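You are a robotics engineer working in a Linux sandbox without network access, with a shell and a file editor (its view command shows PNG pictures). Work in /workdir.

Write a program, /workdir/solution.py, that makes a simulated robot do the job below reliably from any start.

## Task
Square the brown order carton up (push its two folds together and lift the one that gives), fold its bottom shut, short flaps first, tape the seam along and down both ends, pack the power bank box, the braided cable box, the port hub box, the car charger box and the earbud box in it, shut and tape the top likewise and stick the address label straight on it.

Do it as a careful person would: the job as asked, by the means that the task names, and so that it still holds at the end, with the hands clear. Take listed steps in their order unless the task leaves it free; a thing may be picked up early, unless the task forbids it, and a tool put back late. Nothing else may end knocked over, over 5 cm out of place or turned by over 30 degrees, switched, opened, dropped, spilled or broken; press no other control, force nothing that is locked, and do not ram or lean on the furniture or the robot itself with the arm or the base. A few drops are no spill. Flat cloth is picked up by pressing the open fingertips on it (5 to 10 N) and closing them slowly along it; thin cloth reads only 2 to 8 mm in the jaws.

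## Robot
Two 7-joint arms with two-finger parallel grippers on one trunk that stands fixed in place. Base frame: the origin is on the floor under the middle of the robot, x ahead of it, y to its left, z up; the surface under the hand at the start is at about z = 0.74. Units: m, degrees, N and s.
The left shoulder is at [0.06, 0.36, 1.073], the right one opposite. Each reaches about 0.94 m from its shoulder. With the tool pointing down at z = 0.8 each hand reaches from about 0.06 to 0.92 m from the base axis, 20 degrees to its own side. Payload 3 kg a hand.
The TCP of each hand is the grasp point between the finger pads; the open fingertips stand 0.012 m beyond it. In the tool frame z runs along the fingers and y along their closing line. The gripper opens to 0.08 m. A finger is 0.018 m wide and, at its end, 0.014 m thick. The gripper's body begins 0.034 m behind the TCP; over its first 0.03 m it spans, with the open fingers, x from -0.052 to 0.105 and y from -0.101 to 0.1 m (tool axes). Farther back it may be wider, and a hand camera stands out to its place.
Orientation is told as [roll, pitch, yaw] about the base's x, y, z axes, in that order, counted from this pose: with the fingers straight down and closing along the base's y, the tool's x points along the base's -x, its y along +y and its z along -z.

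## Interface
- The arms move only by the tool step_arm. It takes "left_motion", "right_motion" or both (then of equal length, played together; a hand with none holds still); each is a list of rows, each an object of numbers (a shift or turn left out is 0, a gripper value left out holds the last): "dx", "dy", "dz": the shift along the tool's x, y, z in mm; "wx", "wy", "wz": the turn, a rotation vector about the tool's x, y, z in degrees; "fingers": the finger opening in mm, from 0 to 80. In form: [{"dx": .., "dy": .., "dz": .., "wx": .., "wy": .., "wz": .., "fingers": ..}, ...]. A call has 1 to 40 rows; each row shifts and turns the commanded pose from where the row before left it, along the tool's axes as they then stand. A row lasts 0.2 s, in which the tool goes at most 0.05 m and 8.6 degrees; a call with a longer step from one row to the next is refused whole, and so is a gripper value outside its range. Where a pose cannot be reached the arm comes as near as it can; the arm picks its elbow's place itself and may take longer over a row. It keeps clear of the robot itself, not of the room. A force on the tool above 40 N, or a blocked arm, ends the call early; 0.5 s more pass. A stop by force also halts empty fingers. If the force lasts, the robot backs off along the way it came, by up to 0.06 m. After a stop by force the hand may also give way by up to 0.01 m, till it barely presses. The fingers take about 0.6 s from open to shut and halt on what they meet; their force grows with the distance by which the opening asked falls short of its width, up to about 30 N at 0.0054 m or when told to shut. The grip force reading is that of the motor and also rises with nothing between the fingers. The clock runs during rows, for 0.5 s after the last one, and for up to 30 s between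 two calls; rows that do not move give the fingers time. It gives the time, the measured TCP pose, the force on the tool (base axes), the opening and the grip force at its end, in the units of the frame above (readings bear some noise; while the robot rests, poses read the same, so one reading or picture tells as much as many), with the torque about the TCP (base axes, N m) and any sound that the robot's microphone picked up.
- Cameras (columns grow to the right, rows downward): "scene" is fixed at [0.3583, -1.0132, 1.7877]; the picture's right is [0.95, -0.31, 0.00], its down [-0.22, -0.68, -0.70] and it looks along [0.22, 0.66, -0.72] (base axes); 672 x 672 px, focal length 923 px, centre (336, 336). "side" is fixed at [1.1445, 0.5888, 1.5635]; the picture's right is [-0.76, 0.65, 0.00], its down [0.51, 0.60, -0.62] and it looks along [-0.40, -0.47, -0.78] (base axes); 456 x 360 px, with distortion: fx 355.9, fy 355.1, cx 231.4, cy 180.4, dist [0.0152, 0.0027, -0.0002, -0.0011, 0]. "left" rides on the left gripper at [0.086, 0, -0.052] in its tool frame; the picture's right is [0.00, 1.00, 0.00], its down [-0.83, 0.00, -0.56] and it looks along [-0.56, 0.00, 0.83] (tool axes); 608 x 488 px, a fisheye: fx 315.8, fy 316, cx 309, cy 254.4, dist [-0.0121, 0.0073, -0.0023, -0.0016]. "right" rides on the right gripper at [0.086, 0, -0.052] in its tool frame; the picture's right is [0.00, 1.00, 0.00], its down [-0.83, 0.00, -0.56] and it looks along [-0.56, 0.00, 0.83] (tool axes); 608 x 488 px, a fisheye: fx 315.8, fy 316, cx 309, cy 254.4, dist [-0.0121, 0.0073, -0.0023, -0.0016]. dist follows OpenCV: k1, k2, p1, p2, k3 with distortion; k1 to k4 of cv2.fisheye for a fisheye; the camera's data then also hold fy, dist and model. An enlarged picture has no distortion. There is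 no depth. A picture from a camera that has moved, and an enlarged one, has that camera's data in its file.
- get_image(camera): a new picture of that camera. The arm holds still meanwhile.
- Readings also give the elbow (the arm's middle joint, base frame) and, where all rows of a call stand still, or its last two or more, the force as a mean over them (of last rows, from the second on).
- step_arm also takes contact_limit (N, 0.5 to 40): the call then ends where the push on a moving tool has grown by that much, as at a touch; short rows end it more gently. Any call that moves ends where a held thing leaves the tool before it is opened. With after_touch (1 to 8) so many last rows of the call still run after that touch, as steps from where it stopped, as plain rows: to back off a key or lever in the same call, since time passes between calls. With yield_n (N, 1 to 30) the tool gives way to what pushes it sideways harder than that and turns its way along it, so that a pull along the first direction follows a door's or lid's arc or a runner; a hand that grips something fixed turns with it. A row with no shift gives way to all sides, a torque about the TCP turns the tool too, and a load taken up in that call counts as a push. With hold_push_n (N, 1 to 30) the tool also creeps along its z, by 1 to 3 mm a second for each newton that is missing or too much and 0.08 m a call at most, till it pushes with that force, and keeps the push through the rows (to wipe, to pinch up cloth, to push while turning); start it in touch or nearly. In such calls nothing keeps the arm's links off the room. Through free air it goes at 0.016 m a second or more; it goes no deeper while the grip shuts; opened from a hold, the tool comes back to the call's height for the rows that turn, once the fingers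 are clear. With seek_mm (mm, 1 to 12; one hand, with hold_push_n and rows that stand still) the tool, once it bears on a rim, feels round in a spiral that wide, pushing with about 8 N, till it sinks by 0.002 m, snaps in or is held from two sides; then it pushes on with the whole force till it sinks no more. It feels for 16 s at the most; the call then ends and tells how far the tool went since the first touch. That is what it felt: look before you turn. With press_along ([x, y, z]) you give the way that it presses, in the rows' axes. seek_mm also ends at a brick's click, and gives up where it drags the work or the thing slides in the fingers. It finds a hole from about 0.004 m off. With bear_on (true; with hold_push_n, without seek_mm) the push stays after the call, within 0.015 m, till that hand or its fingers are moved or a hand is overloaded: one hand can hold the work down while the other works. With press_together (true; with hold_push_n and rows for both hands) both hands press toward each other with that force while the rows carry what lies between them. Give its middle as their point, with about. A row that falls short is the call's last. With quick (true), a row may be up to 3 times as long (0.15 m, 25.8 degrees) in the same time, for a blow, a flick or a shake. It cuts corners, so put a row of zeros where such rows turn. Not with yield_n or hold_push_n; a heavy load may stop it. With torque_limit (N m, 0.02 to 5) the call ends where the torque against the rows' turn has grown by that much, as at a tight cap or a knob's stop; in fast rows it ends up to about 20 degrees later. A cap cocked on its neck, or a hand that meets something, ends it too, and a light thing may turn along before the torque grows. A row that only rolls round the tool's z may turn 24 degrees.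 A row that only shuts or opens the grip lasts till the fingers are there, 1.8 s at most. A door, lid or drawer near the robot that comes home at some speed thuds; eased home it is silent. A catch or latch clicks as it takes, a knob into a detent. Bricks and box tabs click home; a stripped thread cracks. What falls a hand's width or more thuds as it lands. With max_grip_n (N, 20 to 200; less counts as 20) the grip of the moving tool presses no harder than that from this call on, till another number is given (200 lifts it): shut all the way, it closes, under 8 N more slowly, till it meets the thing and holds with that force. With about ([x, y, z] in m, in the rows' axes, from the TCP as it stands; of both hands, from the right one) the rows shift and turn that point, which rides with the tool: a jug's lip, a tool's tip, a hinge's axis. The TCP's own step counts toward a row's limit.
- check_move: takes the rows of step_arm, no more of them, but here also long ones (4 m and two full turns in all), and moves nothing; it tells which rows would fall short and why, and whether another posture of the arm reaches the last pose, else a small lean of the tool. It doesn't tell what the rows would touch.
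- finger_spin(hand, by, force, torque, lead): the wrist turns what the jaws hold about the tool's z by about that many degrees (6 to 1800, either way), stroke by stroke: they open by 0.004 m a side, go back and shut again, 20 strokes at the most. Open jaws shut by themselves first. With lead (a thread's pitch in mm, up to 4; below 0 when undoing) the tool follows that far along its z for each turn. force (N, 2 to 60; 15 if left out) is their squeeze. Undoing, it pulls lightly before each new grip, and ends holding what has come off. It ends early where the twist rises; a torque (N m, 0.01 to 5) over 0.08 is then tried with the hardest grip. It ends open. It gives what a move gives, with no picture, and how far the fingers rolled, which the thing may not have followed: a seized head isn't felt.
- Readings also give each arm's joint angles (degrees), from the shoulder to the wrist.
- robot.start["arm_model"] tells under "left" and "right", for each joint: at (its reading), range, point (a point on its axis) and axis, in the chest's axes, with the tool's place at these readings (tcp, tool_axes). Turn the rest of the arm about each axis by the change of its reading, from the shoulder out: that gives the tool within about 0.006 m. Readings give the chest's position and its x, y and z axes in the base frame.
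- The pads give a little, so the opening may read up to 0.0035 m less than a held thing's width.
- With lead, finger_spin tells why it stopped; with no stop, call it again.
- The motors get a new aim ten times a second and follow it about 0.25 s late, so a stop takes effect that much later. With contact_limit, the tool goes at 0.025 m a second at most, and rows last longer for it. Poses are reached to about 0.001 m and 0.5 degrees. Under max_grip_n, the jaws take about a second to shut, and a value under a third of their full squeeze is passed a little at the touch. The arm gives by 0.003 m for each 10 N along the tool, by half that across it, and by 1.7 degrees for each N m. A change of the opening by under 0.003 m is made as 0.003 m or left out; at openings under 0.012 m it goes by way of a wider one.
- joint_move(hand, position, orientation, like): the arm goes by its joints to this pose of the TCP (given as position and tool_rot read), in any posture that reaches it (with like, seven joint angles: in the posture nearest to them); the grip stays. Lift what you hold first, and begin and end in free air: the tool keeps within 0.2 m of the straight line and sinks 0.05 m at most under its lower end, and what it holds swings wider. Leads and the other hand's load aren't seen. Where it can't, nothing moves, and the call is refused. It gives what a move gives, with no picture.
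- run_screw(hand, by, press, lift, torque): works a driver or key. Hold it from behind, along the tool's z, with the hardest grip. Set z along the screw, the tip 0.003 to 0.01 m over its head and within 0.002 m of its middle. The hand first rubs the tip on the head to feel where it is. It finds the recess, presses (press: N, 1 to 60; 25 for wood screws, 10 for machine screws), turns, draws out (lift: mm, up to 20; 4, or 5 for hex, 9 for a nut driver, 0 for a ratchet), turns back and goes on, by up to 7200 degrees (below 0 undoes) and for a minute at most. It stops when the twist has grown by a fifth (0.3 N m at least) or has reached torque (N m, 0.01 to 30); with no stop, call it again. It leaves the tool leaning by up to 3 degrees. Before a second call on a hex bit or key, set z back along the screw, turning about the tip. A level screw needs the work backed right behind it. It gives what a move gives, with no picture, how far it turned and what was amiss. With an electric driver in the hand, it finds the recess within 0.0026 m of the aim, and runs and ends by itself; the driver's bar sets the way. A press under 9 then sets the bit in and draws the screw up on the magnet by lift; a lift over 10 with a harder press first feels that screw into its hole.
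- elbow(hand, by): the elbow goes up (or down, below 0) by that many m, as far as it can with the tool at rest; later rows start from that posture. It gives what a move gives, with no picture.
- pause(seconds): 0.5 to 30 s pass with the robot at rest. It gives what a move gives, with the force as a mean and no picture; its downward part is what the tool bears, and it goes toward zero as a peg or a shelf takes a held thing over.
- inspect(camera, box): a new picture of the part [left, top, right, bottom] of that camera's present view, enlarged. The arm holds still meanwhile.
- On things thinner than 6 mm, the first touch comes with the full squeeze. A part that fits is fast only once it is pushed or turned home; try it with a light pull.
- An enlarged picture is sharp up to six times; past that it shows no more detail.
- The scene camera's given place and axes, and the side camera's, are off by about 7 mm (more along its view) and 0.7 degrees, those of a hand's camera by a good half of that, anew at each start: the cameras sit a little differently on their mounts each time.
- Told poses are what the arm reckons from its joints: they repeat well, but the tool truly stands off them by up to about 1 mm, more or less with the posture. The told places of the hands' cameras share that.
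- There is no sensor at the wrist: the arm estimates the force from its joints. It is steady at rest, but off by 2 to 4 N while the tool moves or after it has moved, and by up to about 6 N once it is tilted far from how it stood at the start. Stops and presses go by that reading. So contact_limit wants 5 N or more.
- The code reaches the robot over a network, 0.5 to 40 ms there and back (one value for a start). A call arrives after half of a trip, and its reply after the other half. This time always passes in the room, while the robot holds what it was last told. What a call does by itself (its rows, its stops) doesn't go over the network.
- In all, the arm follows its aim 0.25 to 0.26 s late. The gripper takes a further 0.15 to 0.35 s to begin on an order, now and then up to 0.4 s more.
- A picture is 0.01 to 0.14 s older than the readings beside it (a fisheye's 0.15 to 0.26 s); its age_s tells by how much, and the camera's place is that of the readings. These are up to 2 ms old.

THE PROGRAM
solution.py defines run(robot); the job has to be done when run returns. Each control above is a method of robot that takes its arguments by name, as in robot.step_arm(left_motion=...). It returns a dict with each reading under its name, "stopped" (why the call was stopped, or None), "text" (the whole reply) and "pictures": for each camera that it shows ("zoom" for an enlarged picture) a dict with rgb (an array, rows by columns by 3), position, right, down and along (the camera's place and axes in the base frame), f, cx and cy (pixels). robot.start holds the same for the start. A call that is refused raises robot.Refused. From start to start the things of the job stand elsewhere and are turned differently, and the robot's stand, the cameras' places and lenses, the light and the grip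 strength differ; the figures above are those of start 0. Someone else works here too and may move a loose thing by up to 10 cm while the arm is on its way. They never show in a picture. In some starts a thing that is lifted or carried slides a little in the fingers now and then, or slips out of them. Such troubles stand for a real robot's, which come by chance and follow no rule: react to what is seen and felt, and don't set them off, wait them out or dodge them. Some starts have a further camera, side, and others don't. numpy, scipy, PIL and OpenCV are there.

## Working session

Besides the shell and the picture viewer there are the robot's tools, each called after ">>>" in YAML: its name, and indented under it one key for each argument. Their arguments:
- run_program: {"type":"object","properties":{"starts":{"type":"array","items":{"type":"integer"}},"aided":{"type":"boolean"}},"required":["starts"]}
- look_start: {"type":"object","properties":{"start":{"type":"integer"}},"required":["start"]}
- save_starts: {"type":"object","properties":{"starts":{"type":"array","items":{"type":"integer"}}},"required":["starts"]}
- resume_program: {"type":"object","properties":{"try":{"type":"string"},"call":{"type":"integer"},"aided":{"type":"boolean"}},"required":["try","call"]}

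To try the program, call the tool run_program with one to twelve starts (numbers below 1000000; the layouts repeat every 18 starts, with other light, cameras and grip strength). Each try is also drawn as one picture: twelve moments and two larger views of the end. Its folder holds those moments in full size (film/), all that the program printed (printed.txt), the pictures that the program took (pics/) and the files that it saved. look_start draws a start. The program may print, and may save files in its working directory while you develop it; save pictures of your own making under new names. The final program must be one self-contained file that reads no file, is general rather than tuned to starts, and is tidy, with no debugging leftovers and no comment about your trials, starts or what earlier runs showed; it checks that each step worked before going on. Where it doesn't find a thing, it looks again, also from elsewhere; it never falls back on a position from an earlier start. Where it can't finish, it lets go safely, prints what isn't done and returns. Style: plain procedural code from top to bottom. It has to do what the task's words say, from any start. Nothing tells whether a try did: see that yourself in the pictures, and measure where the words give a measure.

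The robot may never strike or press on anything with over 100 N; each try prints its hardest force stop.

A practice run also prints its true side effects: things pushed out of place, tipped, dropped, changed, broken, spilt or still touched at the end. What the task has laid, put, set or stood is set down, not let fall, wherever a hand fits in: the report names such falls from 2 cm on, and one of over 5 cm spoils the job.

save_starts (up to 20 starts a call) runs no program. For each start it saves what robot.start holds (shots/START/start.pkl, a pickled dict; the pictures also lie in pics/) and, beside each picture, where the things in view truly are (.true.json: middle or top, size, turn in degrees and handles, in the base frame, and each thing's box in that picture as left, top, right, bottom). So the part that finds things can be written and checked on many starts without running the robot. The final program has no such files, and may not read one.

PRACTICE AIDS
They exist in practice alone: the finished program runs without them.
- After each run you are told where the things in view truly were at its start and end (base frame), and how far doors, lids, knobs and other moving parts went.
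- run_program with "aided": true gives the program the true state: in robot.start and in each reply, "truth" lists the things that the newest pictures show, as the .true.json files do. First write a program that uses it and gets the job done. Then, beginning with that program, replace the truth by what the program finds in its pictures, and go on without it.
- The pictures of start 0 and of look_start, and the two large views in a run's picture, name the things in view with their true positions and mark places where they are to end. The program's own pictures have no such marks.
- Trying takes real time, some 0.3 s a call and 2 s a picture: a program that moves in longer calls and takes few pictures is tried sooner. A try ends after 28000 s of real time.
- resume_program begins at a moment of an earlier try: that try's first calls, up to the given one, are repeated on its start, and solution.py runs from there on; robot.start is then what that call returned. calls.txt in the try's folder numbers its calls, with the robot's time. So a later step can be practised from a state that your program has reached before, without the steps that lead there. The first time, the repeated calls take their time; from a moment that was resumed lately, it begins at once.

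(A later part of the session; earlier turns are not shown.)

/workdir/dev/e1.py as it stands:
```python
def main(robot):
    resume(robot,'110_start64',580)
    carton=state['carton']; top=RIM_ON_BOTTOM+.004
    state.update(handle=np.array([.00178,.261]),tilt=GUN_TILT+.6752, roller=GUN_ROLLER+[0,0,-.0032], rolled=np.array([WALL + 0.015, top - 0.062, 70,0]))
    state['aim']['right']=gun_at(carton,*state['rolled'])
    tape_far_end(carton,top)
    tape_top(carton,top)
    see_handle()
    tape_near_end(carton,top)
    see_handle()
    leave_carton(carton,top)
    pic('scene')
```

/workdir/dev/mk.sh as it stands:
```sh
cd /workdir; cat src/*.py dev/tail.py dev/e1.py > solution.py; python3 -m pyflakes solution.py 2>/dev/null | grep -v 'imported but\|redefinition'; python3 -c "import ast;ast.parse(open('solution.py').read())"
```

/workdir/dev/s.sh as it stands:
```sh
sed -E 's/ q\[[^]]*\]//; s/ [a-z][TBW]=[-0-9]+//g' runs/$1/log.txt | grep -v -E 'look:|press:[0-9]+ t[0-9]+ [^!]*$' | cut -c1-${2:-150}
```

```bash
cd /workdir && sh dev/s.sh 110_start39 170 | awk -F'[#> ]+' '$2>=355 && $2<=600' | grep -v -E 'go_home|see_carton|^> [0-9]+ see |search:|back_off'
```

```text
#355 close_in:452 t658 R(-4,-1,2)w80.0 [ 0.852 -0.262  0.873] 
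> 357 hub [ 0.865 -0.26  15.34 ] err  [1.0, 0.22, 0.3, 0.35]
#358 take_box:1331 t660 R(-1,-0,-0)w70.1 [ 0.866 -0.26   0.808] 
#359 take_box:1333 t663 R(-2,0,-1)w70.1 [ 0.864 -0.26   0.757] 
#360 grip:674 t665 R(-2,-0,-0)w50.9 [ 0.864 -0.26   0.757] 
#361 take_box:1337 t667 R(-2,-0,0)w9.0 [ 0.792 -0.302  0.903]  !['row 9 (right hand): the held thing left the tool']
> 361 FAILED a move fell short (stopped in row 9 (right hand): the held thing left the tool; the commanded pose is now the measured one)
#372 see_packed:1402 t682 L(1,-1,-1)w79.4 [0.653 0.001 1.031] 
> 374 inside {}
> 377 hub [ 0.801 -0.282 16.082] err  [1.0, 0.4, 0.53, 0.44]
#378 drag_box:1283 t688 R(-1,2,2)w0.0 [ 0.76  -0.284  0.971] 
#379 drag:601 t690 R(-0,-1,1)w0.0 [ 0.801 -0.282  0.853] 
#380 drag:603 t693 R(-0,-0,-1)w0.0 [ 0.801 -0.283  0.791] 
#389 drag:608 t702 R(-2,-1,5)w0.0 [ 0.862 -0.261  0.782] 
#390 drag:609 t704 R(-0,-0,-0)w0.0 [ 0.862 -0.262  0.849] 
> 397 hub [ 0.855 -0.264 16.264] err  [1.0, 0.56, 0.34, 0.44]
#398 close_in:452 t714 R(-1,1,1)w80.0 [ 0.845 -0.268  0.872] 
> 400 hub [ 0.857 -0.265 16.053] err  [1.0, 0.24, 0.25, 0.63]
#401 take_box:1331 t717 R(-2,1,0)w70.1 [ 0.858 -0.265  0.806] 
#402 take_box:1333 t720 R(-2,-1,0)w70.1 [ 0.857 -0.265  0.758] 
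#403 grip:674 t721 R(-2,-1,0)w50.9 [ 0.857 -0.265  0.758] 
#404 take_box:1337 t728 R(1,1,-1)w50.9 [ 0.7   -0.258  0.97 ] 
#408 lay_box:1357 t731 R(0,0,1)w5.8 [ 0.687 -0.123  0.97 ]  !['heard: thud', 'row 6 (right hand): the held thing left the tool']
> 408 FAILED a move fell short (stopped in row 6 (right hand): the held thing left the tool; the commanded pose is now the measured one)
#419 see_packed:1402 t744 L(0,-1,-0)w79.4 [0.654 0.002 1.03 ] 
> 421 inside {}
#422 free_box:1290 t746 R(-2,0,-0)w79.7 [ 0.72 -0.36  1.08] 
#425 drag_box:1283 t749 R(0,-0,0)w0.0 [ 0.744 -0.243  0.971] 
#426 drag:601 t750 R(-1,1,-1)w0.0 [ 0.744 -0.243  0.852] 
#427 drag:603 t753 R(-1,-1,1)w0.0 [ 0.744 -0.244  0.804]  !['row 13 (right hand): changed by as much as was asked']
#428 drag:606 t754 R(0,-1,-0)w0.0 [ 0.744 -0.245  0.808] 
#433 drag:608 t758 R(-2,1,4)w0.0 [ 0.759 -0.247  0.804]  !['row 5 (right hand): passed its limit at 40 N ']
#434 drag:609 t760 R(-0,1,-1)w0.0 [ 0.759 -0.247  0.874] 
> 441 hub None err  [0.69, 0.56, 0.4, 0.44]
> 444 hub None err  [0.34, 0.4, 0.37, 0.37]
> 447 hub None err  [0.34, 0.41, 0.42, 0.44]
> 450 hub None err  [0.81, 0.52, 0.41, 0.31]
> 450 FAILED the port hub box was not found
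> 453 hub [  0.753  -0.254 -56.002] err  [1.0, 0.5, 0.39, 0.5]
#454 drag_box:1283 t781 R(-1,0,2)w0.0 [ 0.752 -0.253  0.97 ] 
#455 drag:601 t783 R(-1,1,1)w0.0 [ 0.753 -0.254  0.877] 
#456 drag:603 t786 R(-0,-0,1)w0.0 [ 0.753 -0.254  0.814] 
#464 drag:608 t794 R(-3,1,7)w0.0 [ 0.802 -0.254  0.804] 
#465 drag:609 t795 R(-1,1,-0)w0.0 [ 0.801 -0.254  0.869] 
> 472 hub None err  [0.69, 0.56, 0.39, 0.44]
> 475 hub None err  [0.42, 0.33, 0.69, 0.68]
> 478 hub None err  [0.35, 0.44, 0.44, 0.34]
> 481 hub None err  [0.81, 0.47, 0.44, 0.53]
> 481 FAILED the port hub box was not found
> 484 hub [  0.796  -0.255 -55.653] err  [0.5, 1.0, 0.32, 0.55]
#485 close_in:452 t816 R(0,1,1)w80.0 [ 0.79  -0.244  0.895] 
> 487 hub [  0.797  -0.255 -55.981] err  [1.0, 0.34, 0.36, 0.19]
#488 take_box:1331 t818 R(-0,0,2)w46.1 [ 0.797 -0.254  0.831] 
#489 take_box:1333 t821 R(0,2,0)w46.1 [ 0.797 -0.255  0.781] 
#490 grip:674 t822 R(1,2,0)w27.2 [ 0.797 -0.255  0.781] 
#491 take_box:1337 t826 R(2,2,0)w27.2 [ 0.701 -0.258  0.969] 
#495 lay_box:1357 t830 R(-1,1,1)w27.2 [0.676 0.029 0.95 ] 
#496 lay_box:1360 t837 R(1,1,2)w27.2 [0.673 0.031 0.8  ] 
#497 lay_box:1360 t840 R(-0,1,7)w27.2 [0.673 0.031 0.785] 
> 497 gap -0.0034
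#498 lay_box:1366 t841 R(1,2,4)w40.3 [0.673 0.031 0.785] 
#499 lay_box:1367 t842 
#500 lay_box:1368 t844 R(1,0,1)w40.3 [0.652 0.031 0.972] 
#505 see_packed:1402 t850 L(-0,-0,-1)w79.4 [0.654 0.002 1.03 ] 
> 507 inside {}
#508 push_box:1376 t854 L(-1,-1,-1)w0.0 [0.636 0.018 0.837] 
#509 push_box:1377 t856 L(-8,4,21)w0.0 [0.637 0.017 0.787] 
#510 push_box:1378 t857 L(-6,0,8)w0.0 [0.666 0.016 0.781] 
#511 push_box:1379 t859 L(-5,-1,7)w0.0 [0.666 0.016 0.781] 
#512 push_box:1380 t860 L(-5,-1,7)w0.0 
#513 push_box:1381 t862 L(0,-2,-2)w0.0 [0.653 0.019 0.971] 
#518 see_packed:1402 t868 L(-0,1,-1)w79.7 [0.674 0.002 1.031] 
> 520 inside {}
#521 push_box:1376 t871 L(-1,-1,-1)w0.0 [0.662 0.018 0.838] 
#522 push_box:1377 t873 L(-7,3,17)w0.0 [0.663 0.017 0.785] 
#523 push_box:1378 t875 L(-3,1,3)w0.0 [0.686 0.018 0.78 ] 
#524 push_box:1379 t876 L(-2,-0,2)w0.0 [0.686 0.018 0.78 ] 
#525 push_box:1380 t877 
#526 push_box:1381 t880 L(-1,-1,-1)w0.0 [0.673 0.018 0.972] 
#531 see_packed:1402 t886 L(-2,-0,-2)w80.0 [0.692 0.001 1.032] 
> 533 inside {}
#534 push_box:1376 t889 L(1,-1,1)w0.0 [0.681 0.017 0.838] 
#535 push_box:1377 t891 L(-8,4,17)w0.0 [0.682 0.016 0.786] 
#536 push_box:1378 t893 L(0,-2,-1)w0.0 [0.705 0.018 0.778] 
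#537 push_box:1379 t894 L(-0,-2,-0)w0.0 [0.704 0.018 0.778] 
#538 push_box:1380 t896 
#539 push_box:1381 t898 L(-0,-2,-2)w0.0 [0.691 0.017 0.972] 
#544 see_packed:1402 t904 L(0,1,-1)w80.0 [0.704 0.    1.033] 
> 546 inside {}
> 550 charger [  0.679   0.391 -23.942] err  [0.98]
> 550 bank None err  [0.41, 0.27]
> 550 cable None err  [0.21, 0.32]
> 550 earbud [0.648 0.269 8.033] err  [0.99]
#551 close_in:452 t914 L(-1,-2,-1)w80.0 [0.668 0.395 0.882] 
> 553 charger [  0.678   0.394 -24.157] err  [0.94]
#554 take_box:1331 t916 L(0,-2,0)w63.0 [0.677 0.393 0.818] 
#555 take_box:1333 t918 L(-0,-1,0)w63.0 [0.678 0.394 0.764] 
#556 grip:674 t920 L(-0,-1,-0)w43.8 [0.678 0.394 0.765] 
#557 take_box:1337 t927 L(-0,-2,-1)w43.8 [0.736 0.301 0.97 ] 
#561 lay_box:1357 t932 L(-0,-0,-1)w43.8 [0.687 0.01  0.95 ] 
#562 lay_box:1360 t939 L(1,-0,-1)w43.8 [0.687 0.009 0.81 ]  !['row 31 (left hand): changed by as much as was asked']
> 562 gap 0.0399
#563 lay_box:1365 t944 L(0,-2,-2)w43.8 [0.734 0.301 0.969] 
#567 lay_box:1357 t950 L(-0,-1,-1)w43.8 [0.687 0.01  0.948] 
#568 lay_box:1360 t956 L(-0,-1,1)w43.8 [0.687 0.009 0.81 ]  !['row 30 (left hand): changed by as much as was asked']
> 568 gap 0.0398
#569 lay_box:1365 t961 L(-2,-2,-1)w43.8 [0.734 0.301 0.97 ] 
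#573 lay_box:1357 t966 L(-1,-1,-2)w43.8 [0.686 0.011 0.95 ] 
#574 lay_box:1360 t973 L(-0,-1,-0)w43.8 [0.685 0.009 0.81 ]  !['row 30 (left hand): changed by as much as was asked']
> 574 gap 0.0399
#575 lay_box:1366 t974 L(-0,-0,-1)w56.6 [0.686 0.01  0.81 ] 
#576 lay_box:1367 t975 
#577 lay_box:1368 t977 L(-0,-1,-1)w57.0 [0.705 0.011 0.97 ] 
#582 see_packed:1402 t984 L(-0,-1,-0)w79.7 [0.704 0.002 1.03 ] 
> 584 inside {}
> 588 earbud [0.648 0.269 8.993] err  [0.95]
> 588 bank None err  [0.31, 0.27]
> 588 cable None err  [0.23, 0.3, 0.4]
> 588 charger None err  [0.19]
#589 drag_box:1283 t992 L(-0,1,-1)w0.0 [0.648 0.27  0.969] 
#590 drag:601 t993 L(-0,-1,0)w0.0 [0.649 0.269 0.862] 
#591 drag:603 t996 L(0,-2,0)w0.0 [0.647 0.27  0.8  ] 
#597 drag:608 t1001 L(1,-5,5)w0.0 [0.648 0.283 0.79 ] 
#598 drag:609 t1002 L(-1,-1,-0)w0.0 [0.647 0.285 0.857] 
```

```bash
cd /workdir && printf 'def main(robot):\n    _run(robot); pic("scene")\n' > dev/e1.py && sh dev/mk.sh && python3 -c "import ast;ast.parse(open('solution.py').read())" && rm -rf old/src_110 && cp -r src old/src_110
```

```text
(no output)
```

>>> run_program:
  starts: [72,73,74,57,58,59,60,79,98,81,82,65]

```text
start 72: the program ran to its end; ended at 1215 s after 682 calls; force stops 0; side effects: none; picture: runs/115_start72/film.png
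truly, at the start (base frame, m): brown order carton middle [0.676, 0.099, 0.742], turned -82.0 degrees; power bank box middle [0.847, 0.296, 0.758], turned -2.0 degrees; brown order carton inside top [0.632, 0.093, 0.833], turned -82.0 degrees; braided cable box middle [0.845, 0.41, 0.753], turned -23.0 degrees; port hub box middle [0.827, -0.249, 0.754], turned -11.0 degrees; car charger box middle [0.639, 0.381, 0.758], turned -18.0 degrees; earbud box middle [0.653, 0.289, 0.759], turned 13.0 degrees; address label middle [0.817, -0.425, 0.815], turned -60.0 degrees; brown order carton back wall middle [0.7, -0.079, 0.752], turned to 178.0 degrees (shut 90.0, open 0.0); brown order carton back bottom flap middle [0.605, -0.092, 0.752], turned to 0.0 degrees (shut 90.0, open 0.0); brown order carton right bottom flap middle [0.614, -0.131, 0.745], turned to -0.0 degrees (shut 90.0, open 0.0); brown order carton back top flap middle [0.796, -0.066, 0.752], turned to 0.0 degrees (shut 90.0, open 0.0); red tape gun middle [0.619, -0.4, 0.769], turned 93.0 degrees; brown order carton front bottom flap middle [0.581, 0.086, 0.742], turned to 0.0 degrees (shut 90.0, open 0.0); brown order carton left wall middle [0.671, 0.139, 0.749], turned to 2.0 degrees (shut 90.0, open 0.0); brown order carton front top flap middle [0.772, 0.112, 0.742], turned to 0.0 degrees (shut 90.0, open 0.0)
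truly, at the end (base frame, m): brown order carton middle [0.631, -0.124, 0.792], turned 151.0 degrees; brown order carton inside top [0.674, -0.043, 0.748], turned 151.0 degrees; port hub box middle [0.722, -0.056, 0.761], turned -117.0 degrees; earbud box middle [0.656, -0.044, 0.798], turned 62.0 degrees; address label middle [0.695, -0.005, 0.845], turned -119.0 degrees; brown order carton front top flap middle [0.652, -0.084, 0.843], turned to 90.0 degrees (shut 90.0, open 0.0); brown order carton left top flap middle [0.747, -0.084, 0.839], turned to 89.7 degrees (shut 90.0, open 0.0); red tape gun middle [0.615, -0.395, 0.769], turned 93.0 degrees; brown order carton right top flap middle [0.597, 0.001, 0.839], turned to 89.7 degrees (shut 90.0, open 0.0); brown order carton back top flap middle [0.691, 0.0, 0.843], turned to 90.0 degrees (shut 90.0, open 0.0); brown order carton left wall middle [0.788, -0.105, 0.792], turned to 88.0 degrees (shut 90.0, open 0.0); brown order carton back wall middle [0.713, 0.04, 0.792], turned to 92.0 degrees (shut 90.0, open 0.0)
truly, parts that move: brown order carton back wall turns from 90 (shut) to 0 (open) degrees: 178 at the start, 48.2 to 178 on the way, 92 at the end; brown order carton back bottom flap turns from 90 (shut) to 0 (open) degrees: 0 at the start, -71.7 to 90.3 on the way, 90 at the end; brown order carton right bottom flap turns from 90 (shut) to 0 (open) degrees: -0 at the start, -0 to 100.6 on the way, 89.7 at the end; brown order carton back top flap turns from 90 (shut) to 0 (open) degrees: 0 at the start, -70.4 to 90.3 on the way, 90 at the end; brown order carton front bottom flap turns from 90 (shut) to 0 (open) degrees: 0 at the start, -71.6 to 90.3 on the way, 90 at the end; brown order carton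 left wall turns from 90 (shut) to 0 (open) degrees: 2 at the start, 2 to 131.8 on the way, 88 at the end; brown order carton front top flap turns from 90 (shut) to 0 (open) degrees: 0 at the start, -70.9 to 90.3 on the way, 90 at the end; brown order carton left bottom flap turns from 90 (shut) to 0 (open) degrees: 0 at the start, 0 to 106 on the way, 89.7 at the end
The carton is packed, taped and labelled.

start 73: the program ran to its end; ended at 1178 s after 649 calls; force stops 0; side effects: none; picture: runs/115_start73/film.png
truly, at the start (base frame, m): brown order carton middle [0.66, 0.108, 0.742], turned -90.0 degrees; power bank box middle [0.841, 0.274, 0.758], turned -4.0 degrees; brown order carton inside top [0.615, 0.107, 0.833], turned -90.0 degrees; braided cable box middle [0.861, 0.403, 0.753], turned 12.0 degrees; port hub box middle [0.882, -0.192, 0.754], turned 2.0 degrees; car charger box middle [0.604, 0.369, 0.758], turned -12.0 degrees; earbud box middle [0.694, 0.288, 0.759], turned -1.0 degrees; address label middle [0.868, -0.394, 0.815], turned -105.0 degrees; brown order carton back bottom flap middle [0.565, -0.073, 0.752], turned to 0.0 degrees (shut 90.0, open 0.0); brown order carton right bottom flap middle [0.569, -0.113, 0.745], turned to -0.0 degrees (shut 90.0, open 0.0); brown order carton back wall middle [0.661, -0.072, 0.752], turned to 178.0 degrees (shut 90.0, open 0.0); brown order carton right wall middle [0.662, -0.112, 0.745], turned to 2.0 degrees (shut 90.0, open 0.0); brown order carton back top flap middle [0.758, -0.071, 0.752], turned to 0.0 degrees (shut 90.0, open 0.0); brown order carton right top flap middle [0.754, -0.111, 0.745], turned to -0.0 degrees (shut 90.0, open 0.0); brown order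 carton front bottom flap middle [0.563, 0.107, 0.742], turned to 0.0 degrees (shut 90.0, open 0.0); brown order carton left bottom flap middle [0.567, 0.147, 0.749], turned to 0.0 degrees (shut 90.0, open 0.0)
truly, at the end (base frame, m): brown order carton middle [0.631, -0.123, 0.792], turned 152.0 degrees; power bank box middle [0.584, -0.001, 0.765], turned 62.0 degrees; brown order carton inside top [0.675, -0.043, 0.748], turned 152.0 degrees; braided cable box middle [0.761, -0.099, 0.76], turned 63.0 degrees; port hub box middle [0.724, -0.059, 0.761], turned -117.0 degrees; car charger box middle [0.654, -0.041, 0.761], turned 62.0 degrees; earbud box middle [0.66, -0.042, 0.798], turned 62.0 degrees; address label middle [0.688, 0.003, 0.845], turned -119.0 degrees; brown order carton front top flap middle [0.653, -0.083, 0.843], turned to 90.0 degrees (shut 90.0, open 0.0); brown order carton left top flap middle [0.748, -0.083, 0.839], turned to 89.7 degrees (shut 90.0, open 0.0); red tape gun middle [0.625, -0.439, 0.769], turned 97.0 degrees; brown order carton right top flap middle [0.598, 0.001, 0.839], turned to 89.7 degrees (shut 90.0, open 0.0); brown order carton back top flap middle [0.692, 0.001, 0.843], turned to 90.0 degrees (shut 90.0, open 0.0); brown order carton left wall middle [0.789, -0.104, 0.792], turned to 88.2 degrees (shut 90.0, open 0.0); brown order carton back wall middle [0.714, 0.041, 0.792], turned to 91.8 degrees (shut 90.0, open 0.0)
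truly, parts that move: brown order carton back bottom flap turns from 90 (shut) to 0 (open) degrees: 0 at the start, -71.1 to 90.3 on the way, 90 at the end; brown order carton right bottom flap turns from 90 (shut) to 0 (open) degrees: -0 at the start, -0 to 98.2 on the way, 89.7 at the end; brown order carton back wall turns from 90 (shut) to 0 (open) degrees: 178 at the start, 48.1 to 178 on the way, 91.8 at the end; brown order carton right wall turns from 90 (shut) to 0 (open) degrees: 2 at the start, 2 to 131.9 on the way, 88.2 at the end; brown order carton back top flap turns from 90 (shut) to 0 (open) degrees: 0 at the start, -71.5 to 90.3 on the way, 90 at the end; brown order carton right top flap turns from 90 (shut) to 0 (open) degrees: -0 at the start, -74.1 to 98.5 on the way, 89.7 at the end; brown order carton front bottom flap turns from 90 (shut) to 0 (open) degrees: 0 at the start, -70.3 to 90.3 on the way, 90 at the end; brown order carton left bottom flap turns from 90 (shut) to 0 (open) degrees: 0 at the start, 0 to 102.8 on the way, 89.7 at the end
The carton is packed, taped and labelled.

start 74: the program ran to its end; ended at 1186 s after 659 calls; force stops 0; side effects: none; picture: runs/115_start74/film.png
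truly, at the start (base frame, m): brown order carton middle [0.707, 0.053, 0.742], turned -83.0 degrees; power bank box middle [0.861, 0.281, 0.758], turned 3.0 degrees; brown order carton inside top [0.663, 0.047, 0.833], turned -83.0 degrees; braided cable box middle [0.85, 0.413, 0.753], turned -32.0 degrees; port hub box middle [0.905, -0.258, 0.754], turned 9.0 degrees; car charger box middle [0.661, 0.368, 0.758], turned -11.0 degrees; earbud box middle [0.63, 0.263, 0.759], turned 26.0 degrees; address label middle [0.899, -0.394, 0.815], turned -120.0 degrees; brown order carton back bottom flap middle [0.634, -0.138, 0.752], turned to 0.0 degrees (shut 90.0, open 0.0); brown order carton right bottom flap middle [0.643, -0.177, 0.745], turned to -0.0 degrees (shut 90.0, open 0.0); brown order carton back wall middle [0.73, -0.125, 0.752], turned to 178.0 degrees (shut 90.0, open 0.0); brown order carton right wall middle [0.735, -0.165, 0.745], turned to 2.0 degrees (shut 90.0, open 0.0); brown order carton front bottom flap middle [0.611, 0.041, 0.742], turned to 0.0 degrees (shut 90.0, open 0.0); brown order carton left bottom flap middle [0.61, 0.081, 0.749], turned to 0.0 degrees (shut 90.0, open 0.0); red tape gun middle [0.627, -0.424, 0.769], turned 90.0 degrees; brown order carton back top flap middle [0.825, -0.113, 0.752], turned to 0.0 degrees (shut 90.0, open 0.0)
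truly, at the end (base frame, m): brown order carton middle [0.633, -0.125, 0.792], turned 151.0 degrees; power bank box middle [0.588, -0.002, 0.765], turned 61.0 degrees; brown order carton inside top [0.678, -0.045, 0.748], turned 151.0 degrees; braided cable box middle [0.756, -0.108, 0.76], turned 61.0 degrees; port hub box middle [0.72, -0.069, 0.761], turned -119.0 degrees; car charger box middle [0.657, -0.04, 0.761], turned 61.0 degrees; earbud box middle [0.659, -0.044, 0.798], turned 61.0 degrees; address label middle [0.692, -0.001, 0.845], turned -119.0 degrees; brown order carton front top flap middle [0.655, -0.085, 0.843], turned to 90.0 degrees (shut 90.0, open 0.0); brown order carton left top flap middle [0.75, -0.086, 0.839], turned to 89.7 degrees (shut 90.0, open 0.0); red tape gun middle [0.625, -0.411, 0.769], turned 90.0 degrees; brown order carton right top flap middle [0.6, 0.0, 0.839], turned to 89.7 degrees (shut 90.0, open 0.0); brown order carton back top flap middle [0.695, -0.001, 0.843], turned to 90.0 degrees (shut 90.0, open 0.0); brown order carton left wall middle [0.79, -0.107, 0.792], turned to 87.9 degrees (shut 90.0, open 0.0); brown order carton back wall middle [0.717, 0.039, 0.792], turned to 92.1 degrees (shut 90.0, open 0.0)
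truly, parts that move: brown order carton back bottom flap turns from 90 (shut) to 0 (open) degrees: 0 at the start, -70.8 to 90.3 on the way, 90 at the end; brown order carton right bottom flap turns from 90 (shut) to 0 (open) degrees: -0 at the start, -0 to 100.2 on the way, 89.7 at the end; brown order carton back wall turns from 90 (shut) to 0 (open) degrees: 178 at the start, 47.6 to 178 on the way, 92.1 at the end; brown order carton right wall turns from 90 (shut) to 0 (open) degrees: 2 at the start, 2 to 132.4 on the way, 87.9 at the end; brown order carton front bottom flap turns from 90 (shut) to 0 (open) degrees: 0 at the start, -72.9 to 90.3 on the way, 90 at the end; brown order carton left bottom flap turns from 90 (shut) to 0 (open) degrees: 0 at the start, 0 to 103.1 on the way, 89.7 at the end; brown order carton back top flap turns from 90 (shut) to 0 (open) degrees: 0 at the start, -70.9 to 90.3 on the way, 90 at the end; brown order carton left wall turns from 90 (shut) to 0 (open) degrees: 2 at the start, 2 to 132.4 on the way, 87.9 at the end
The carton is packed, taped and labelled.

start 57: the program ran to its end; ended at 1240 s after 686 calls; force stops 0; side effects: none; picture: runs/115_start57/film.png
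truly, at the start (base frame, m): power bank box middle [0.819, 0.278, 0.758], turned -3.0 degrees; brown order carton inside top [0.651, 0.083, 0.833], turned -87.0 degrees; braided cable box middle [0.884, 0.401, 0.753], turned 11.0 degrees; port hub box middle [0.779, -0.251, 0.754], turned -1.0 degrees; car charger box middle [0.679, 0.394, 0.758], turned -25.0 degrees; earbud box middle [0.647, 0.268, 0.759], turned 9.0 degrees; address label middle [0.784, -0.434, 0.815], turned -105.0 degrees; brown order carton back bottom flap middle [0.609, -0.099, 0.752], turned to 0.0 degrees (shut 90.0, open 0.0); brown order carton right bottom flap middle [0.614, -0.139, 0.745], turned to -0.0 degrees (shut 90.0, open 0.0); brown order carton back wall middle [0.705, -0.095, 0.752], turned to 178.0 degrees (shut 90.0, open 0.0); brown order carton right wall middle [0.707, -0.135, 0.745], turned to 2.0 degrees (shut 90.0, open 0.0); brown order carton front bottom flap middle [0.6, 0.08, 0.742], turned to 0.0 degrees (shut 90.0, open 0.0); brown order carton left bottom flap middle [0.602, 0.121, 0.749], turned to 0.0 degrees (shut 90.0, open 0.0); red tape gun middle [0.635, -0.422, 0.769], turned 90.0 degrees; brown order carton back top flap middle [0.801, -0.09, 0.752], turned to 0.0 degrees (shut 90.0, open 0.0)
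truly, at the end (base frame, m): brown order carton middle [0.631, -0.124, 0.792], turned 150.0 degrees; power bank box middle [0.583, -0.003, 0.765], turned 60.0 degrees; brown order carton inside top [0.677, -0.044, 0.748], turned 150.0 degrees; braided cable box middle [0.757, -0.106, 0.76], turned 60.0 degrees; port hub box middle [0.723, -0.058, 0.761], turned -118.0 degrees; car charger box middle [0.653, -0.044, 0.761], turned 61.0 degrees; earbud box middle [0.655, -0.046, 0.798], turned 61.0 degrees; address label middle [0.697, -0.005, 0.845], turned -120.0 degrees; brown order carton front top flap middle [0.654, -0.084, 0.843], turned to 90.0 degrees (shut 90.0, open 0.0); brown order carton left top flap middle [0.748, -0.087, 0.839], turned to 89.7 degrees (shut 90.0, open 0.0); red tape gun middle [0.631, -0.422, 0.769], turned 91.0 degrees; brown order carton right top flap middle [0.6, 0.001, 0.839], turned to 89.7 degrees (shut 90.0, open 0.0); brown order carton back top flap middle [0.694, -0.001, 0.843], turned to 90.0 degrees (shut 90.0, open 0.0); brown order carton left wall middle [0.788, -0.108, 0.792], turned to 88.0 degrees (shut 90.0, open 0.0); brown order carton back wall middle [0.717, 0.038, 0.792], turned to 92.0 degrees (shut 90.0, open 0.0)
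truly, parts that move: brown order carton back bottom flap turns from 90 (shut) to 0 (open) degrees: 0 at the start, -71.4 to 90.3 on the way, 90 at the end; brown order carton right bottom flap turns from 90 (shut) to 0 (open) degrees: -0 at the start, -0.7 to 100.9 on the way, 89.7 at the end; brown order carton back wall turns from 90 (shut) to 0 (open) degrees: 178 at the start, 48.5 to 178 on the way, 92 at the end; brown order carton right wall turns from 90 (shut) to 0 (open) degrees: 2 at the start, 2 to 131.5 on the way, 88 at the end; brown order carton front bottom flap turns from 90 (shut) to 0 (open) degrees: 0 at the start, -71.7 to 90.3 on the way, 90 at the end; brown order carton left bottom flap turns from 90 (shut) to 0 (open) degrees: 0 at the start, 0 to 102.5 on the way, 89.7 at the end; brown order carton back top flap turns from 90 (shut) to 0 (open) degrees: 0 at the start, -69.7 to 90.3 on the way, 90 at the end; brown order carton left wall turns from 90 (shut) to 0 (open) degrees: 2 at the start, 2 to 131.5 on the way, 88 at the end
The carton is packed, taped and labelled.

start 58: the program ran to its end; ended at 1224 s after 695 calls; force stops 0; side effects: none; picture: runs/115_start58/film.png
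truly, at the start (base frame, m): brown order carton middle [0.686, 0.094, 0.742], turned -92.0 degrees; power bank box middle [0.823, 0.289, 0.758], turned -7.0 degrees; brown order carton inside top [0.641, 0.095, 0.833], turned -92.0 degrees; braided cable box middle [0.847, 0.417, 0.753], turned 11.0 degrees; port hub box middle [0.813, -0.274, 0.754], turned -25.0 degrees; car charger box middle [0.679, 0.409, 0.758], turned 27.0 degrees; earbud box middle [0.691, 0.284, 0.759], turned -3.0 degrees; address label middle [0.886, -0.409, 0.815], turned -81.0 degrees; brown order carton right bottom flap middle [0.587, -0.123, 0.745], turned to -0.0 degrees (shut 90.0, open 0.0); brown order carton back wall middle [0.681, -0.086, 0.752], turned to 178.0 degrees (shut 90.0, open 0.0); brown order carton back bottom flap middle [0.584, -0.083, 0.752], turned to 0.0 degrees (shut 90.0, open 0.0); brown order carton back top flap middle [0.777, -0.089, 0.752], turned to 0.0 degrees (shut 90.0, open 0.0); red tape gun middle [0.646, -0.438, 0.769], turned 82.0 degrees; label feeder middle [0.911, -0.405, 0.777], turned -81.0 degrees; brown order carton front bottom flap middle [0.59, 0.097, 0.742], turned to 0.0 degrees (shut 90.0, open 0.0); brown order carton front top flap middle [0.782, 0.091, 0.742], turned to 0.0 degrees (shut 90.0, open 0.0)
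truly, at the end (base frame, m): brown order carton middle [0.63, -0.12, 0.792], turned 149.0 degrees; power bank box middle [0.586, 0.002, 0.765], turned 60.0 degrees; brown order carton inside top [0.676, -0.041, 0.748], turned 149.0 degrees; braided cable box middle [0.761, -0.099, 0.76], turned 61.0 degrees; port hub box middle [0.724, -0.061, 0.761], turned -119.0 degrees; car charger box middle [0.657, -0.036, 0.761], turned 60.0 degrees; earbud box middle [0.661, -0.037, 0.798], turned 60.0 degrees; address label middle [0.697, -0.004, 0.845], turned -121.0 degrees; brown order carton front top flap middle [0.653, -0.08, 0.843], turned to 90.0 degrees (shut 90.0, open 0.0); brown order carton left top flap middle [0.747, -0.084, 0.839], turned to 89.7 degrees (shut 90.0, open 0.0); red tape gun middle [0.644, -0.429, 0.769], turned 82.0 degrees; brown order carton right top flap middle [0.6, 0.006, 0.839], turned to 89.7 degrees (shut 90.0, open 0.0); brown order carton back top flap middle [0.695, 0.002, 0.843], turned to 90.0 degrees (shut 90.0, open 0.0); brown order carton left wall middle [0.787, -0.106, 0.792], turned to 88.0 degrees (shut 90.0, open 0.0); brown order carton back wall middle [0.718, 0.041, 0.792], turned to 92.0 degrees (shut 90.0, open 0.0); brown order carton right wall middle [0.56, 0.028, 0.792], turned to 88.0 degrees (shut 90.0, open 0.0)
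truly, parts that move: brown order carton right bottom flap turns from 90 (shut) to 0 (open) degrees: -0 at the start, -0 to 99.3 on the way, 89.7 at the end; brown order carton back wall turns from 90 (shut) to 0 (open) degrees: 178 at the start, 47.9 to 178 on the way, 92 at the end; brown order carton back bottom flap turns from 90 (shut) to 0 (open) degrees: 0 at the start, -71.9 to 90.3 on the way, 90 at the end; brown order carton back top flap turns from 90 (shut) to 0 (open) degrees: 0 at the start, -71.4 to 90.3 on the way, 90 at the end; brown order carton front bottom flap turns from 90 (shut) to 0 (open) degrees: 0 at the start, -70.7 to 90.3 on the way, 90 at the end; brown order carton front top flap turns from 90 (shut) to 0 (open) degrees: 0 at the start, -70.6 to 90.3 on the way, 90 at the end; brown order carton left bottom flap turns from 90 (shut) to 0 (open) degrees: 0 at the start, 0 to 109 on the way, 89.7 at the end; brown order carton left wall turns from 90 (shut) to 0 (open) degrees: 2 at the start, 2 to 132.1 on the way, 88 at the end
The carton is packed, taped and labelled.

start 59: the program ran to its end; ended at 1165 s after 652 calls; force stops 0; side effects: none; picture: runs/115_start59/film.png
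truly, at the start (base frame, m): brown order carton middle [0.726, 0.102, 0.742], turned -93.0 degrees; power bank box middle [0.814, 0.293, 0.758], turned 0.0 degrees; brown order carton inside top [0.682, 0.104, 0.833], turned -93.0 degrees; braided cable box middle [0.829, 0.404, 0.753], turned 1.0 degrees; port hub box middle [0.921, -0.281, 0.754], turned 7.0 degrees; car charger box middle [0.677, 0.381, 0.758], turned -25.0 degrees; earbud box middle [0.659, 0.285, 0.759], turned -2.0 degrees; address label middle [0.856, -0.417, 0.815], turned -123.0 degrees; brown order carton back bottom flap middle [0.622, -0.074, 0.752], turned to 0.0 degrees (shut 90.0, open 0.0); brown order carton back wall middle [0.718, -0.078, 0.752], turned to 178.0 degrees (shut 90.0, open 0.0); brown order carton back top flap middle [0.814, -0.082, 0.752], turned to 0.0 degrees (shut 90.0, open 0.0); red tape gun middle [0.625, -0.395, 0.769], turned 90.0 degrees; brown order carton left bottom flap middle [0.636, 0.146, 0.749], turned to 0.0 degrees (shut 90.0, open 0.0); brown order carton front bottom flap middle [0.63, 0.106, 0.742], turned to 0.0 degrees (shut 90.0, open 0.0); brown order carton left wall middle [0.728, 0.142, 0.749], turned to 2.0 degrees (shut 90.0, open 0.0); brown order carton front top flap middle [0.822, 0.097, 0.742], turned to 0.0 degrees (shut 90.0, open 0.0)
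truly, at the end (base frame, m): brown order carton middle [0.633, -0.124, 0.792], turned 150.0 degrees; power bank box middle [0.586, -0.003, 0.765], turned 61.0 degrees; brown order carton inside top [0.678, -0.045, 0.748], turned 150.0 degrees; braided cable box middle [0.76, -0.106, 0.76], turned 61.0 degrees; port hub box middle [0.724, -0.064, 0.761], turned -119.0 degrees; car charger box middle [0.658, -0.041, 0.761], turned 60.0 degrees; earbud box middle [0.66, -0.045, 0.798], turned 60.0 degrees; address label middle [0.697, -0.006, 0.845], turned -120.0 degrees; brown order carton front top flap middle [0.655, -0.085, 0.843], turned to 90.0 degrees (shut 90.0, open 0.0); brown order carton left top flap middle [0.75, -0.087, 0.839], turned to 89.7 degrees (shut 90.0, open 0.0); red tape gun middle [0.623, -0.385, 0.769], turned 91.0 degrees; brown order carton right top flap middle [0.601, 0.001, 0.839], turned to 89.7 degrees (shut 90.0, open 0.0); brown order carton back top flap middle [0.696, -0.002, 0.843], turned to 90.0 degrees (shut 90.0, open 0.0); brown order carton left wall middle [0.79, -0.108, 0.792], turned to 87.9 degrees (shut 90.0, open 0.0)
truly, parts that move: brown order carton back bottom flap turns from 90 (shut) to 0 (open) degrees: 0 at the start, -72.8 to 90.3 on the way, 90 at the end; brown order carton back wall turns from 90 (shut) to 0 (open) degrees: 178 at the start, 48.1 to 178 on the way, 92.1 at the end; brown order carton back top flap turns from 90 (shut) to 0 (open) degrees: 0 at the start, -70.7 to 90.3 on the way, 90 at the end; brown order carton left bottom flap turns from 90 (shut) to 0 (open) degrees: 0 at the start, 0 to 106.3 on the way, 89.7 at the end; brown order carton front bottom flap turns from 90 (shut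) to 0 (open) degrees: 0 at the start, -70.7 to 90.3 on the way, 90 at the end; brown order carton left wall turns from 90 (shut) to 0 (open) degrees: 2 at the start, 2 to 131.9 on the way, 87.9 at the end; brown order carton front top flap turns from 90 (shut) to 0 (open) degrees: 0 at the start, -70.4 to 90.3 on the way, 90 at the end; brown order carton right bottom flap turns from 90 (shut) to 0 (open) degrees: -0 at the start, -0 to 98.2 on the way, 89.7 at the end
The carton is packed, taped and labelled.

start 60: the program ran to its end; ended at 1244 s after 714 calls; force stops 0; side effects: none; picture: runs/115_start60/film.png
truly, at the start (base frame, m): brown order carton middle [0.693, 0.073, 0.742], turned -85.0 degrees; power bank box middle [0.859, 0.284, 0.758], turned -10.0 degrees; brown order carton inside top [0.649, 0.07, 0.833], turned -85.0 degrees; braided cable box middle [0.838, 0.399, 0.753], turned 21.0 degrees; port hub box middle [0.92, -0.217, 0.754], turned 22.0 degrees; car charger box middle [0.668, 0.35, 0.758], turned -7.0 degrees; earbud box middle [0.637, 0.266, 0.759], turned 8.0 degrees; address label middle [0.799, -0.391, 0.815], turned -98.0 degrees; red tape gun middle [0.625, -0.417, 0.769], turned 93.0 degrees; brown order carton left bottom flap middle [0.598, 0.106, 0.749], turned to 0.0 degrees (shut 90.0, open 0.0); brown order carton front bottom flap middle [0.597, 0.066, 0.742], turned to 0.0 degrees (shut 90.0, open 0.0); brown order carton left wall middle [0.69, 0.113, 0.749], turned to 2.0 degrees (shut 90.0, open 0.0)
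truly, at the end (base frame, m): brown order carton middle [0.629, -0.122, 0.792], turned 150.0 degrees; power bank box middle [0.584, 0.001, 0.765], turned 61.0 degrees; brown order carton inside top [0.674, -0.042, 0.748], turned 150.0 degrees; braided cable box middle [0.758, -0.101, 0.76], turned 61.0 degrees; port hub box middle [0.719, -0.068, 0.761], turned -119.0 degrees; car charger box middle [0.654, -0.039, 0.761], turned 61.0 degrees; earbud box middle [0.659, -0.044, 0.798], turned 62.0 degrees; address label middle [0.698, -0.003, 0.845], turned -120.0 degrees; brown order carton front top flap middle [0.651, -0.082, 0.843], turned to 90.0 degrees (shut 90.0, open 0.0); brown order carton left top flap middle [0.746, -0.084, 0.839], turned to 89.7 degrees (shut 90.0, open 0.0); red tape gun middle [0.625, -0.417, 0.769], turned 95.0 degrees; brown order carton right top flap middle [0.598, 0.003, 0.839], turned to 89.7 degrees (shut 90.0, open 0.0); brown order carton back top flap middle [0.693, 0.0, 0.843], turned to 90.0 degrees (shut 90.0, open 0.0); brown order carton left wall middle [0.787, -0.106, 0.792], turned to 88.5 degrees (shut 90.0, open 0.0); brown order carton back wall middle [0.715, 0.04, 0.792], turned to 91.5 degrees (shut 90.0, open 0.0)
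truly, parts that move: brown order carton left bottom flap turns from 90 (shut) to 0 (open) degrees: 0 at the start, 0 to 103.5 on the way, 89.7 at the end; brown order carton front bottom flap turns from 90 (shut) to 0 (open) degrees: 0 at the start, -70.8 to 90.3 on the way, 90 at the end; brown order carton left wall turns from 90 (shut) to 0 (open) degrees: 2 at the start, 2 to 131 on the way, 88.5 at the end; brown order carton right bottom flap turns from 90 (shut) to 0 (open) degrees: -0 at the start, -0.4 to 98.5 on the way, 89.7 at the end; brown order carton back bottom flap turns from 90 (shut) to 0 (open) degrees: 0 at the start, -71.9 to 90.3 on the way, 90 at the end; brown order carton right wall turns from 90 (shut) to 0 (open) degrees: 2 at the start, 2 to 131 on the way, 88.5 at the end; brown order carton back wall turns from 90 (shut) to 0 (open) degrees: 178 at the start, 49 to 178 on the way, 91.5 at the end; brown order carton left top flap turns from 90 (shut) to 0 (open) degrees: 0 at the start, -29 to 97.5 on the way, 89.7 at the end
The carton is packed, taped and labelled.

start 79: the program ran to its end; ended at 1220 s after 689 calls; force stops 0; side effects: none; picture: runs/115_start79/film.png
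truly, at the start (base frame, m): brown order carton middle [0.689, 0.075, 0.742], turned -79.0 degrees; power bank box middle [0.816, 0.277, 0.758], turned -7.0 degrees; brown order carton inside top [0.646, 0.066, 0.833], turned -79.0 degrees; braided cable box middle [0.851, 0.396, 0.753], turned -12.0 degrees; port hub box middle [0.799, -0.305, 0.754], turned 9.0 degrees; car charger box middle [0.655, 0.408, 0.758], turned -2.0 degrees; earbud box middle [0.69, 0.272, 0.759], turned -2.0 degrees; address label middle [0.937, -0.423, 0.815], turned -88.0 degrees; brown order carton left bottom flap middle [0.591, 0.097, 0.749], turned to 0.0 degrees (shut 90.0, open 0.0); brown order carton left wall middle [0.682, 0.114, 0.749], turned to 2.0 degrees (shut 90.0, open 0.0); red tape gun middle [0.649, -0.419, 0.769], turned 86.0 degrees; brown order carton front bottom flap middle [0.595, 0.056, 0.742], turned to 0.0 degrees (shut 90.0, open 0.0); brown order carton left top flap middle [0.772, 0.132, 0.749], turned to 0.0 degrees (shut 90.0, open 0.0)
truly, at the end (base frame, m): brown order carton middle [0.63, -0.123, 0.792], turned 150.0 degrees; power bank box middle [0.584, -0.004, 0.765], turned 61.0 degrees; brown order carton inside top [0.676, -0.043, 0.748], turned 150.0 degrees; braided cable box middle [0.757, -0.107, 0.76], turned 62.0 degrees; port hub box middle [0.723, -0.059, 0.761], turned -116.0 degrees; car charger box middle [0.652, -0.044, 0.761], turned 61.0 degrees; earbud box middle [0.658, -0.045, 0.798], turned 61.0 degrees; address label middle [0.697, -0.005, 0.845], turned -120.0 degrees; brown order carton front top flap middle [0.653, -0.083, 0.843], turned to 90.0 degrees (shut 90.0, open 0.0); brown order carton left top flap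 middle [0.747, -0.086, 0.839], turned to 89.7 degrees (shut 90.0, open 0.0); red tape gun middle [0.648, -0.419, 0.769], turned 88.0 degrees; brown order carton right top flap middle [0.599, 0.002, 0.839], turned to 89.7 degrees (shut 90.0, open 0.0); brown order carton back top flap middle [0.693, 0.0, 0.843], turned to 90.0 degrees (shut 90.0, open 0.0); brown order carton left wall middle [0.787, -0.107, 0.792], turned to 88.0 degrees (shut 90.0, open 0.0); brown order carton back wall middle [0.716, 0.039, 0.792], turned to 92.0 degrees (shut 90.0, open 0.0)
truly, parts that move: brown order carton left bottom flap turns from 90 (shut) to 0 (open) degrees: 0 at the start, 0 to 103.5 on the way, 89.7 at the end; brown order carton left wall turns from 90 (shut) to 0 (open) degrees: 2 at the start, 2 to 132.9 on the way, 88 at the end; brown order carton front bottom flap turns from 90 (shut) to 0 (open) degrees: 0 at the start, -71.3 to 90.3 on the way, 90 at the end; brown order carton left top flap turns from 90 (shut) to 0 (open) degrees: 0 at the start, -31.7 to 98.8 on the way, 89.7 at the end; brown order carton right bottom flap turns from 90 (shut) to 0 (open) degrees: -0 at the start, -0 to 102.4 on the way, 89.7 at the end; brown order carton back bottom flap turns from 90 (shut) to 0 (open) degrees: 0 at the start, -71.7 to 90.3 on the way, 90 at the end; brown order carton back wall turns from 90 (shut) to 0 (open) degrees: 178 at the start, 47.1 to 178 on the way, 92 at the end; brown order carton right wall turns from 90 (shut) to 0 (open) degrees: 2 at the start, 2 to 132.9 on the way, 88 at the end
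The carton is packed, taped and labelled.

start 98: the program ran to its end; ended at 1185 s after 655 calls; force stops 0; side effects: none; picture: runs/115_start98/film.png
truly, at the start (base frame, m): brown order carton middle [0.679, 0.08, 0.742], turned -76.0 degrees; power bank box middle [0.834, 0.283, 0.758], turned 12.0 degrees; brown order carton inside top [0.636, 0.07, 0.833], turned -76.0 degrees; braided cable box middle [0.854, 0.412, 0.753], turned -3.0 degrees; port hub box middle [0.806, -0.29, 0.754], turned -18.0 degrees; car charger box middle [0.673, 0.396, 0.758], turned 6.0 degrees; earbud box middle [0.65, 0.287, 0.759], turned -28.0 degrees; address label middle [0.929, -0.37, 0.815], turned -106.0 degrees; brown order carton left bottom flap middle [0.58, 0.098, 0.749], turned to 0.0 degrees (shut 90.0, open 0.0); red tape gun middle [0.652, -0.403, 0.769], turned 97.0 degrees; brown order carton left wall middle [0.67, 0.119, 0.749], turned to 2.0 degrees (shut 90.0, open 0.0); brown order carton front bottom flap middle [0.586, 0.058, 0.742], turned to 0.0 degrees (shut 90.0, open 0.0)
truly, at the end (base frame, m): brown order carton middle [0.627, -0.123, 0.792], turned 150.0 degrees; power bank box middle [0.579, -0.001, 0.765], turned 62.0 degrees; brown order carton inside top [0.673, -0.043, 0.748], turned 150.0 degrees; braided cable box middle [0.754, -0.106, 0.76], turned 62.0 degrees; port hub box middle [0.722, -0.058, 0.761], turned -118.0 degrees; car charger box middle [0.649, -0.043, 0.761], turned 61.0 degrees; earbud box middle [0.654, -0.045, 0.798], turned 60.0 degrees; address label middle [0.691, -0.002, 0.845], turned -120.0 degrees; brown order carton front top flap middle [0.65, -0.083, 0.843], turned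 to 90.0 degrees (shut 90.0, open 0.0); brown order carton left top flap middle [0.744, -0.086, 0.839], turned to 89.7 degrees (shut 90.0, open 0.0); red tape gun middle [0.651, -0.402, 0.769], turned 97.0 degrees; brown order carton right top flap middle [0.596, 0.003, 0.839], turned to 89.7 degrees (shut 90.0, open 0.0); brown order carton back top flap middle [0.69, 0.0, 0.843], turned to 90.0 degrees (shut 90.0, open 0.0); brown order carton left wall middle [0.785, -0.107, 0.792], turned to 88.0 degrees (shut 90.0, open 0.0); brown order carton back wall middle [0.713, 0.04, 0.792], turned to 92.0 degrees (shut 90.0, open 0.0)
truly, parts that move: brown order carton left bottom flap turns from 90 (shut) to 0 (open) degrees: 0 at the start, 0 to 103.7 on the way, 89.7 at the end; brown order carton left wall turns from 90 (shut) to 0 (open) degrees: 2 at the start, 2 to 132.2 on the way, 88 at the end; brown order carton front bottom flap turns from 90 (shut) to 0 (open) degrees: 0 at the start, -71.7 to 90.3 on the way, 90 at the end; brown order carton right bottom flap turns from 90 (shut) to 0 (open) degrees: -0 at the start, -0.4 to 101.8 on the way, 89.7 at the end; brown order carton back bottom flap turns from 90 (shut) to 0 (open) degrees: 0 at the start, -71.7 to 90.3 on the way, 90 at the end; brown order carton back wall turns from 90 (shut) to 0 (open) degrees: 178 at the start, 47.8 to 178 on the way, 92 at the end; brown order carton right wall turns from 90 (shut) to 0 (open) degrees: 2 at the start, 2 to 132.2 on the way, 88 at the end; brown order carton left top flap turns from 90 (shut) to 0 (open) degrees: 0 at the start, -30.7 to 98.6 on the way, 89.7 at the end
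The carton is packed, taped and labelled.

start 81: the program ran to its end; ended at 1203 s after 652 calls; force stops 0; side effects: none; picture: runs/115_start81/film.png
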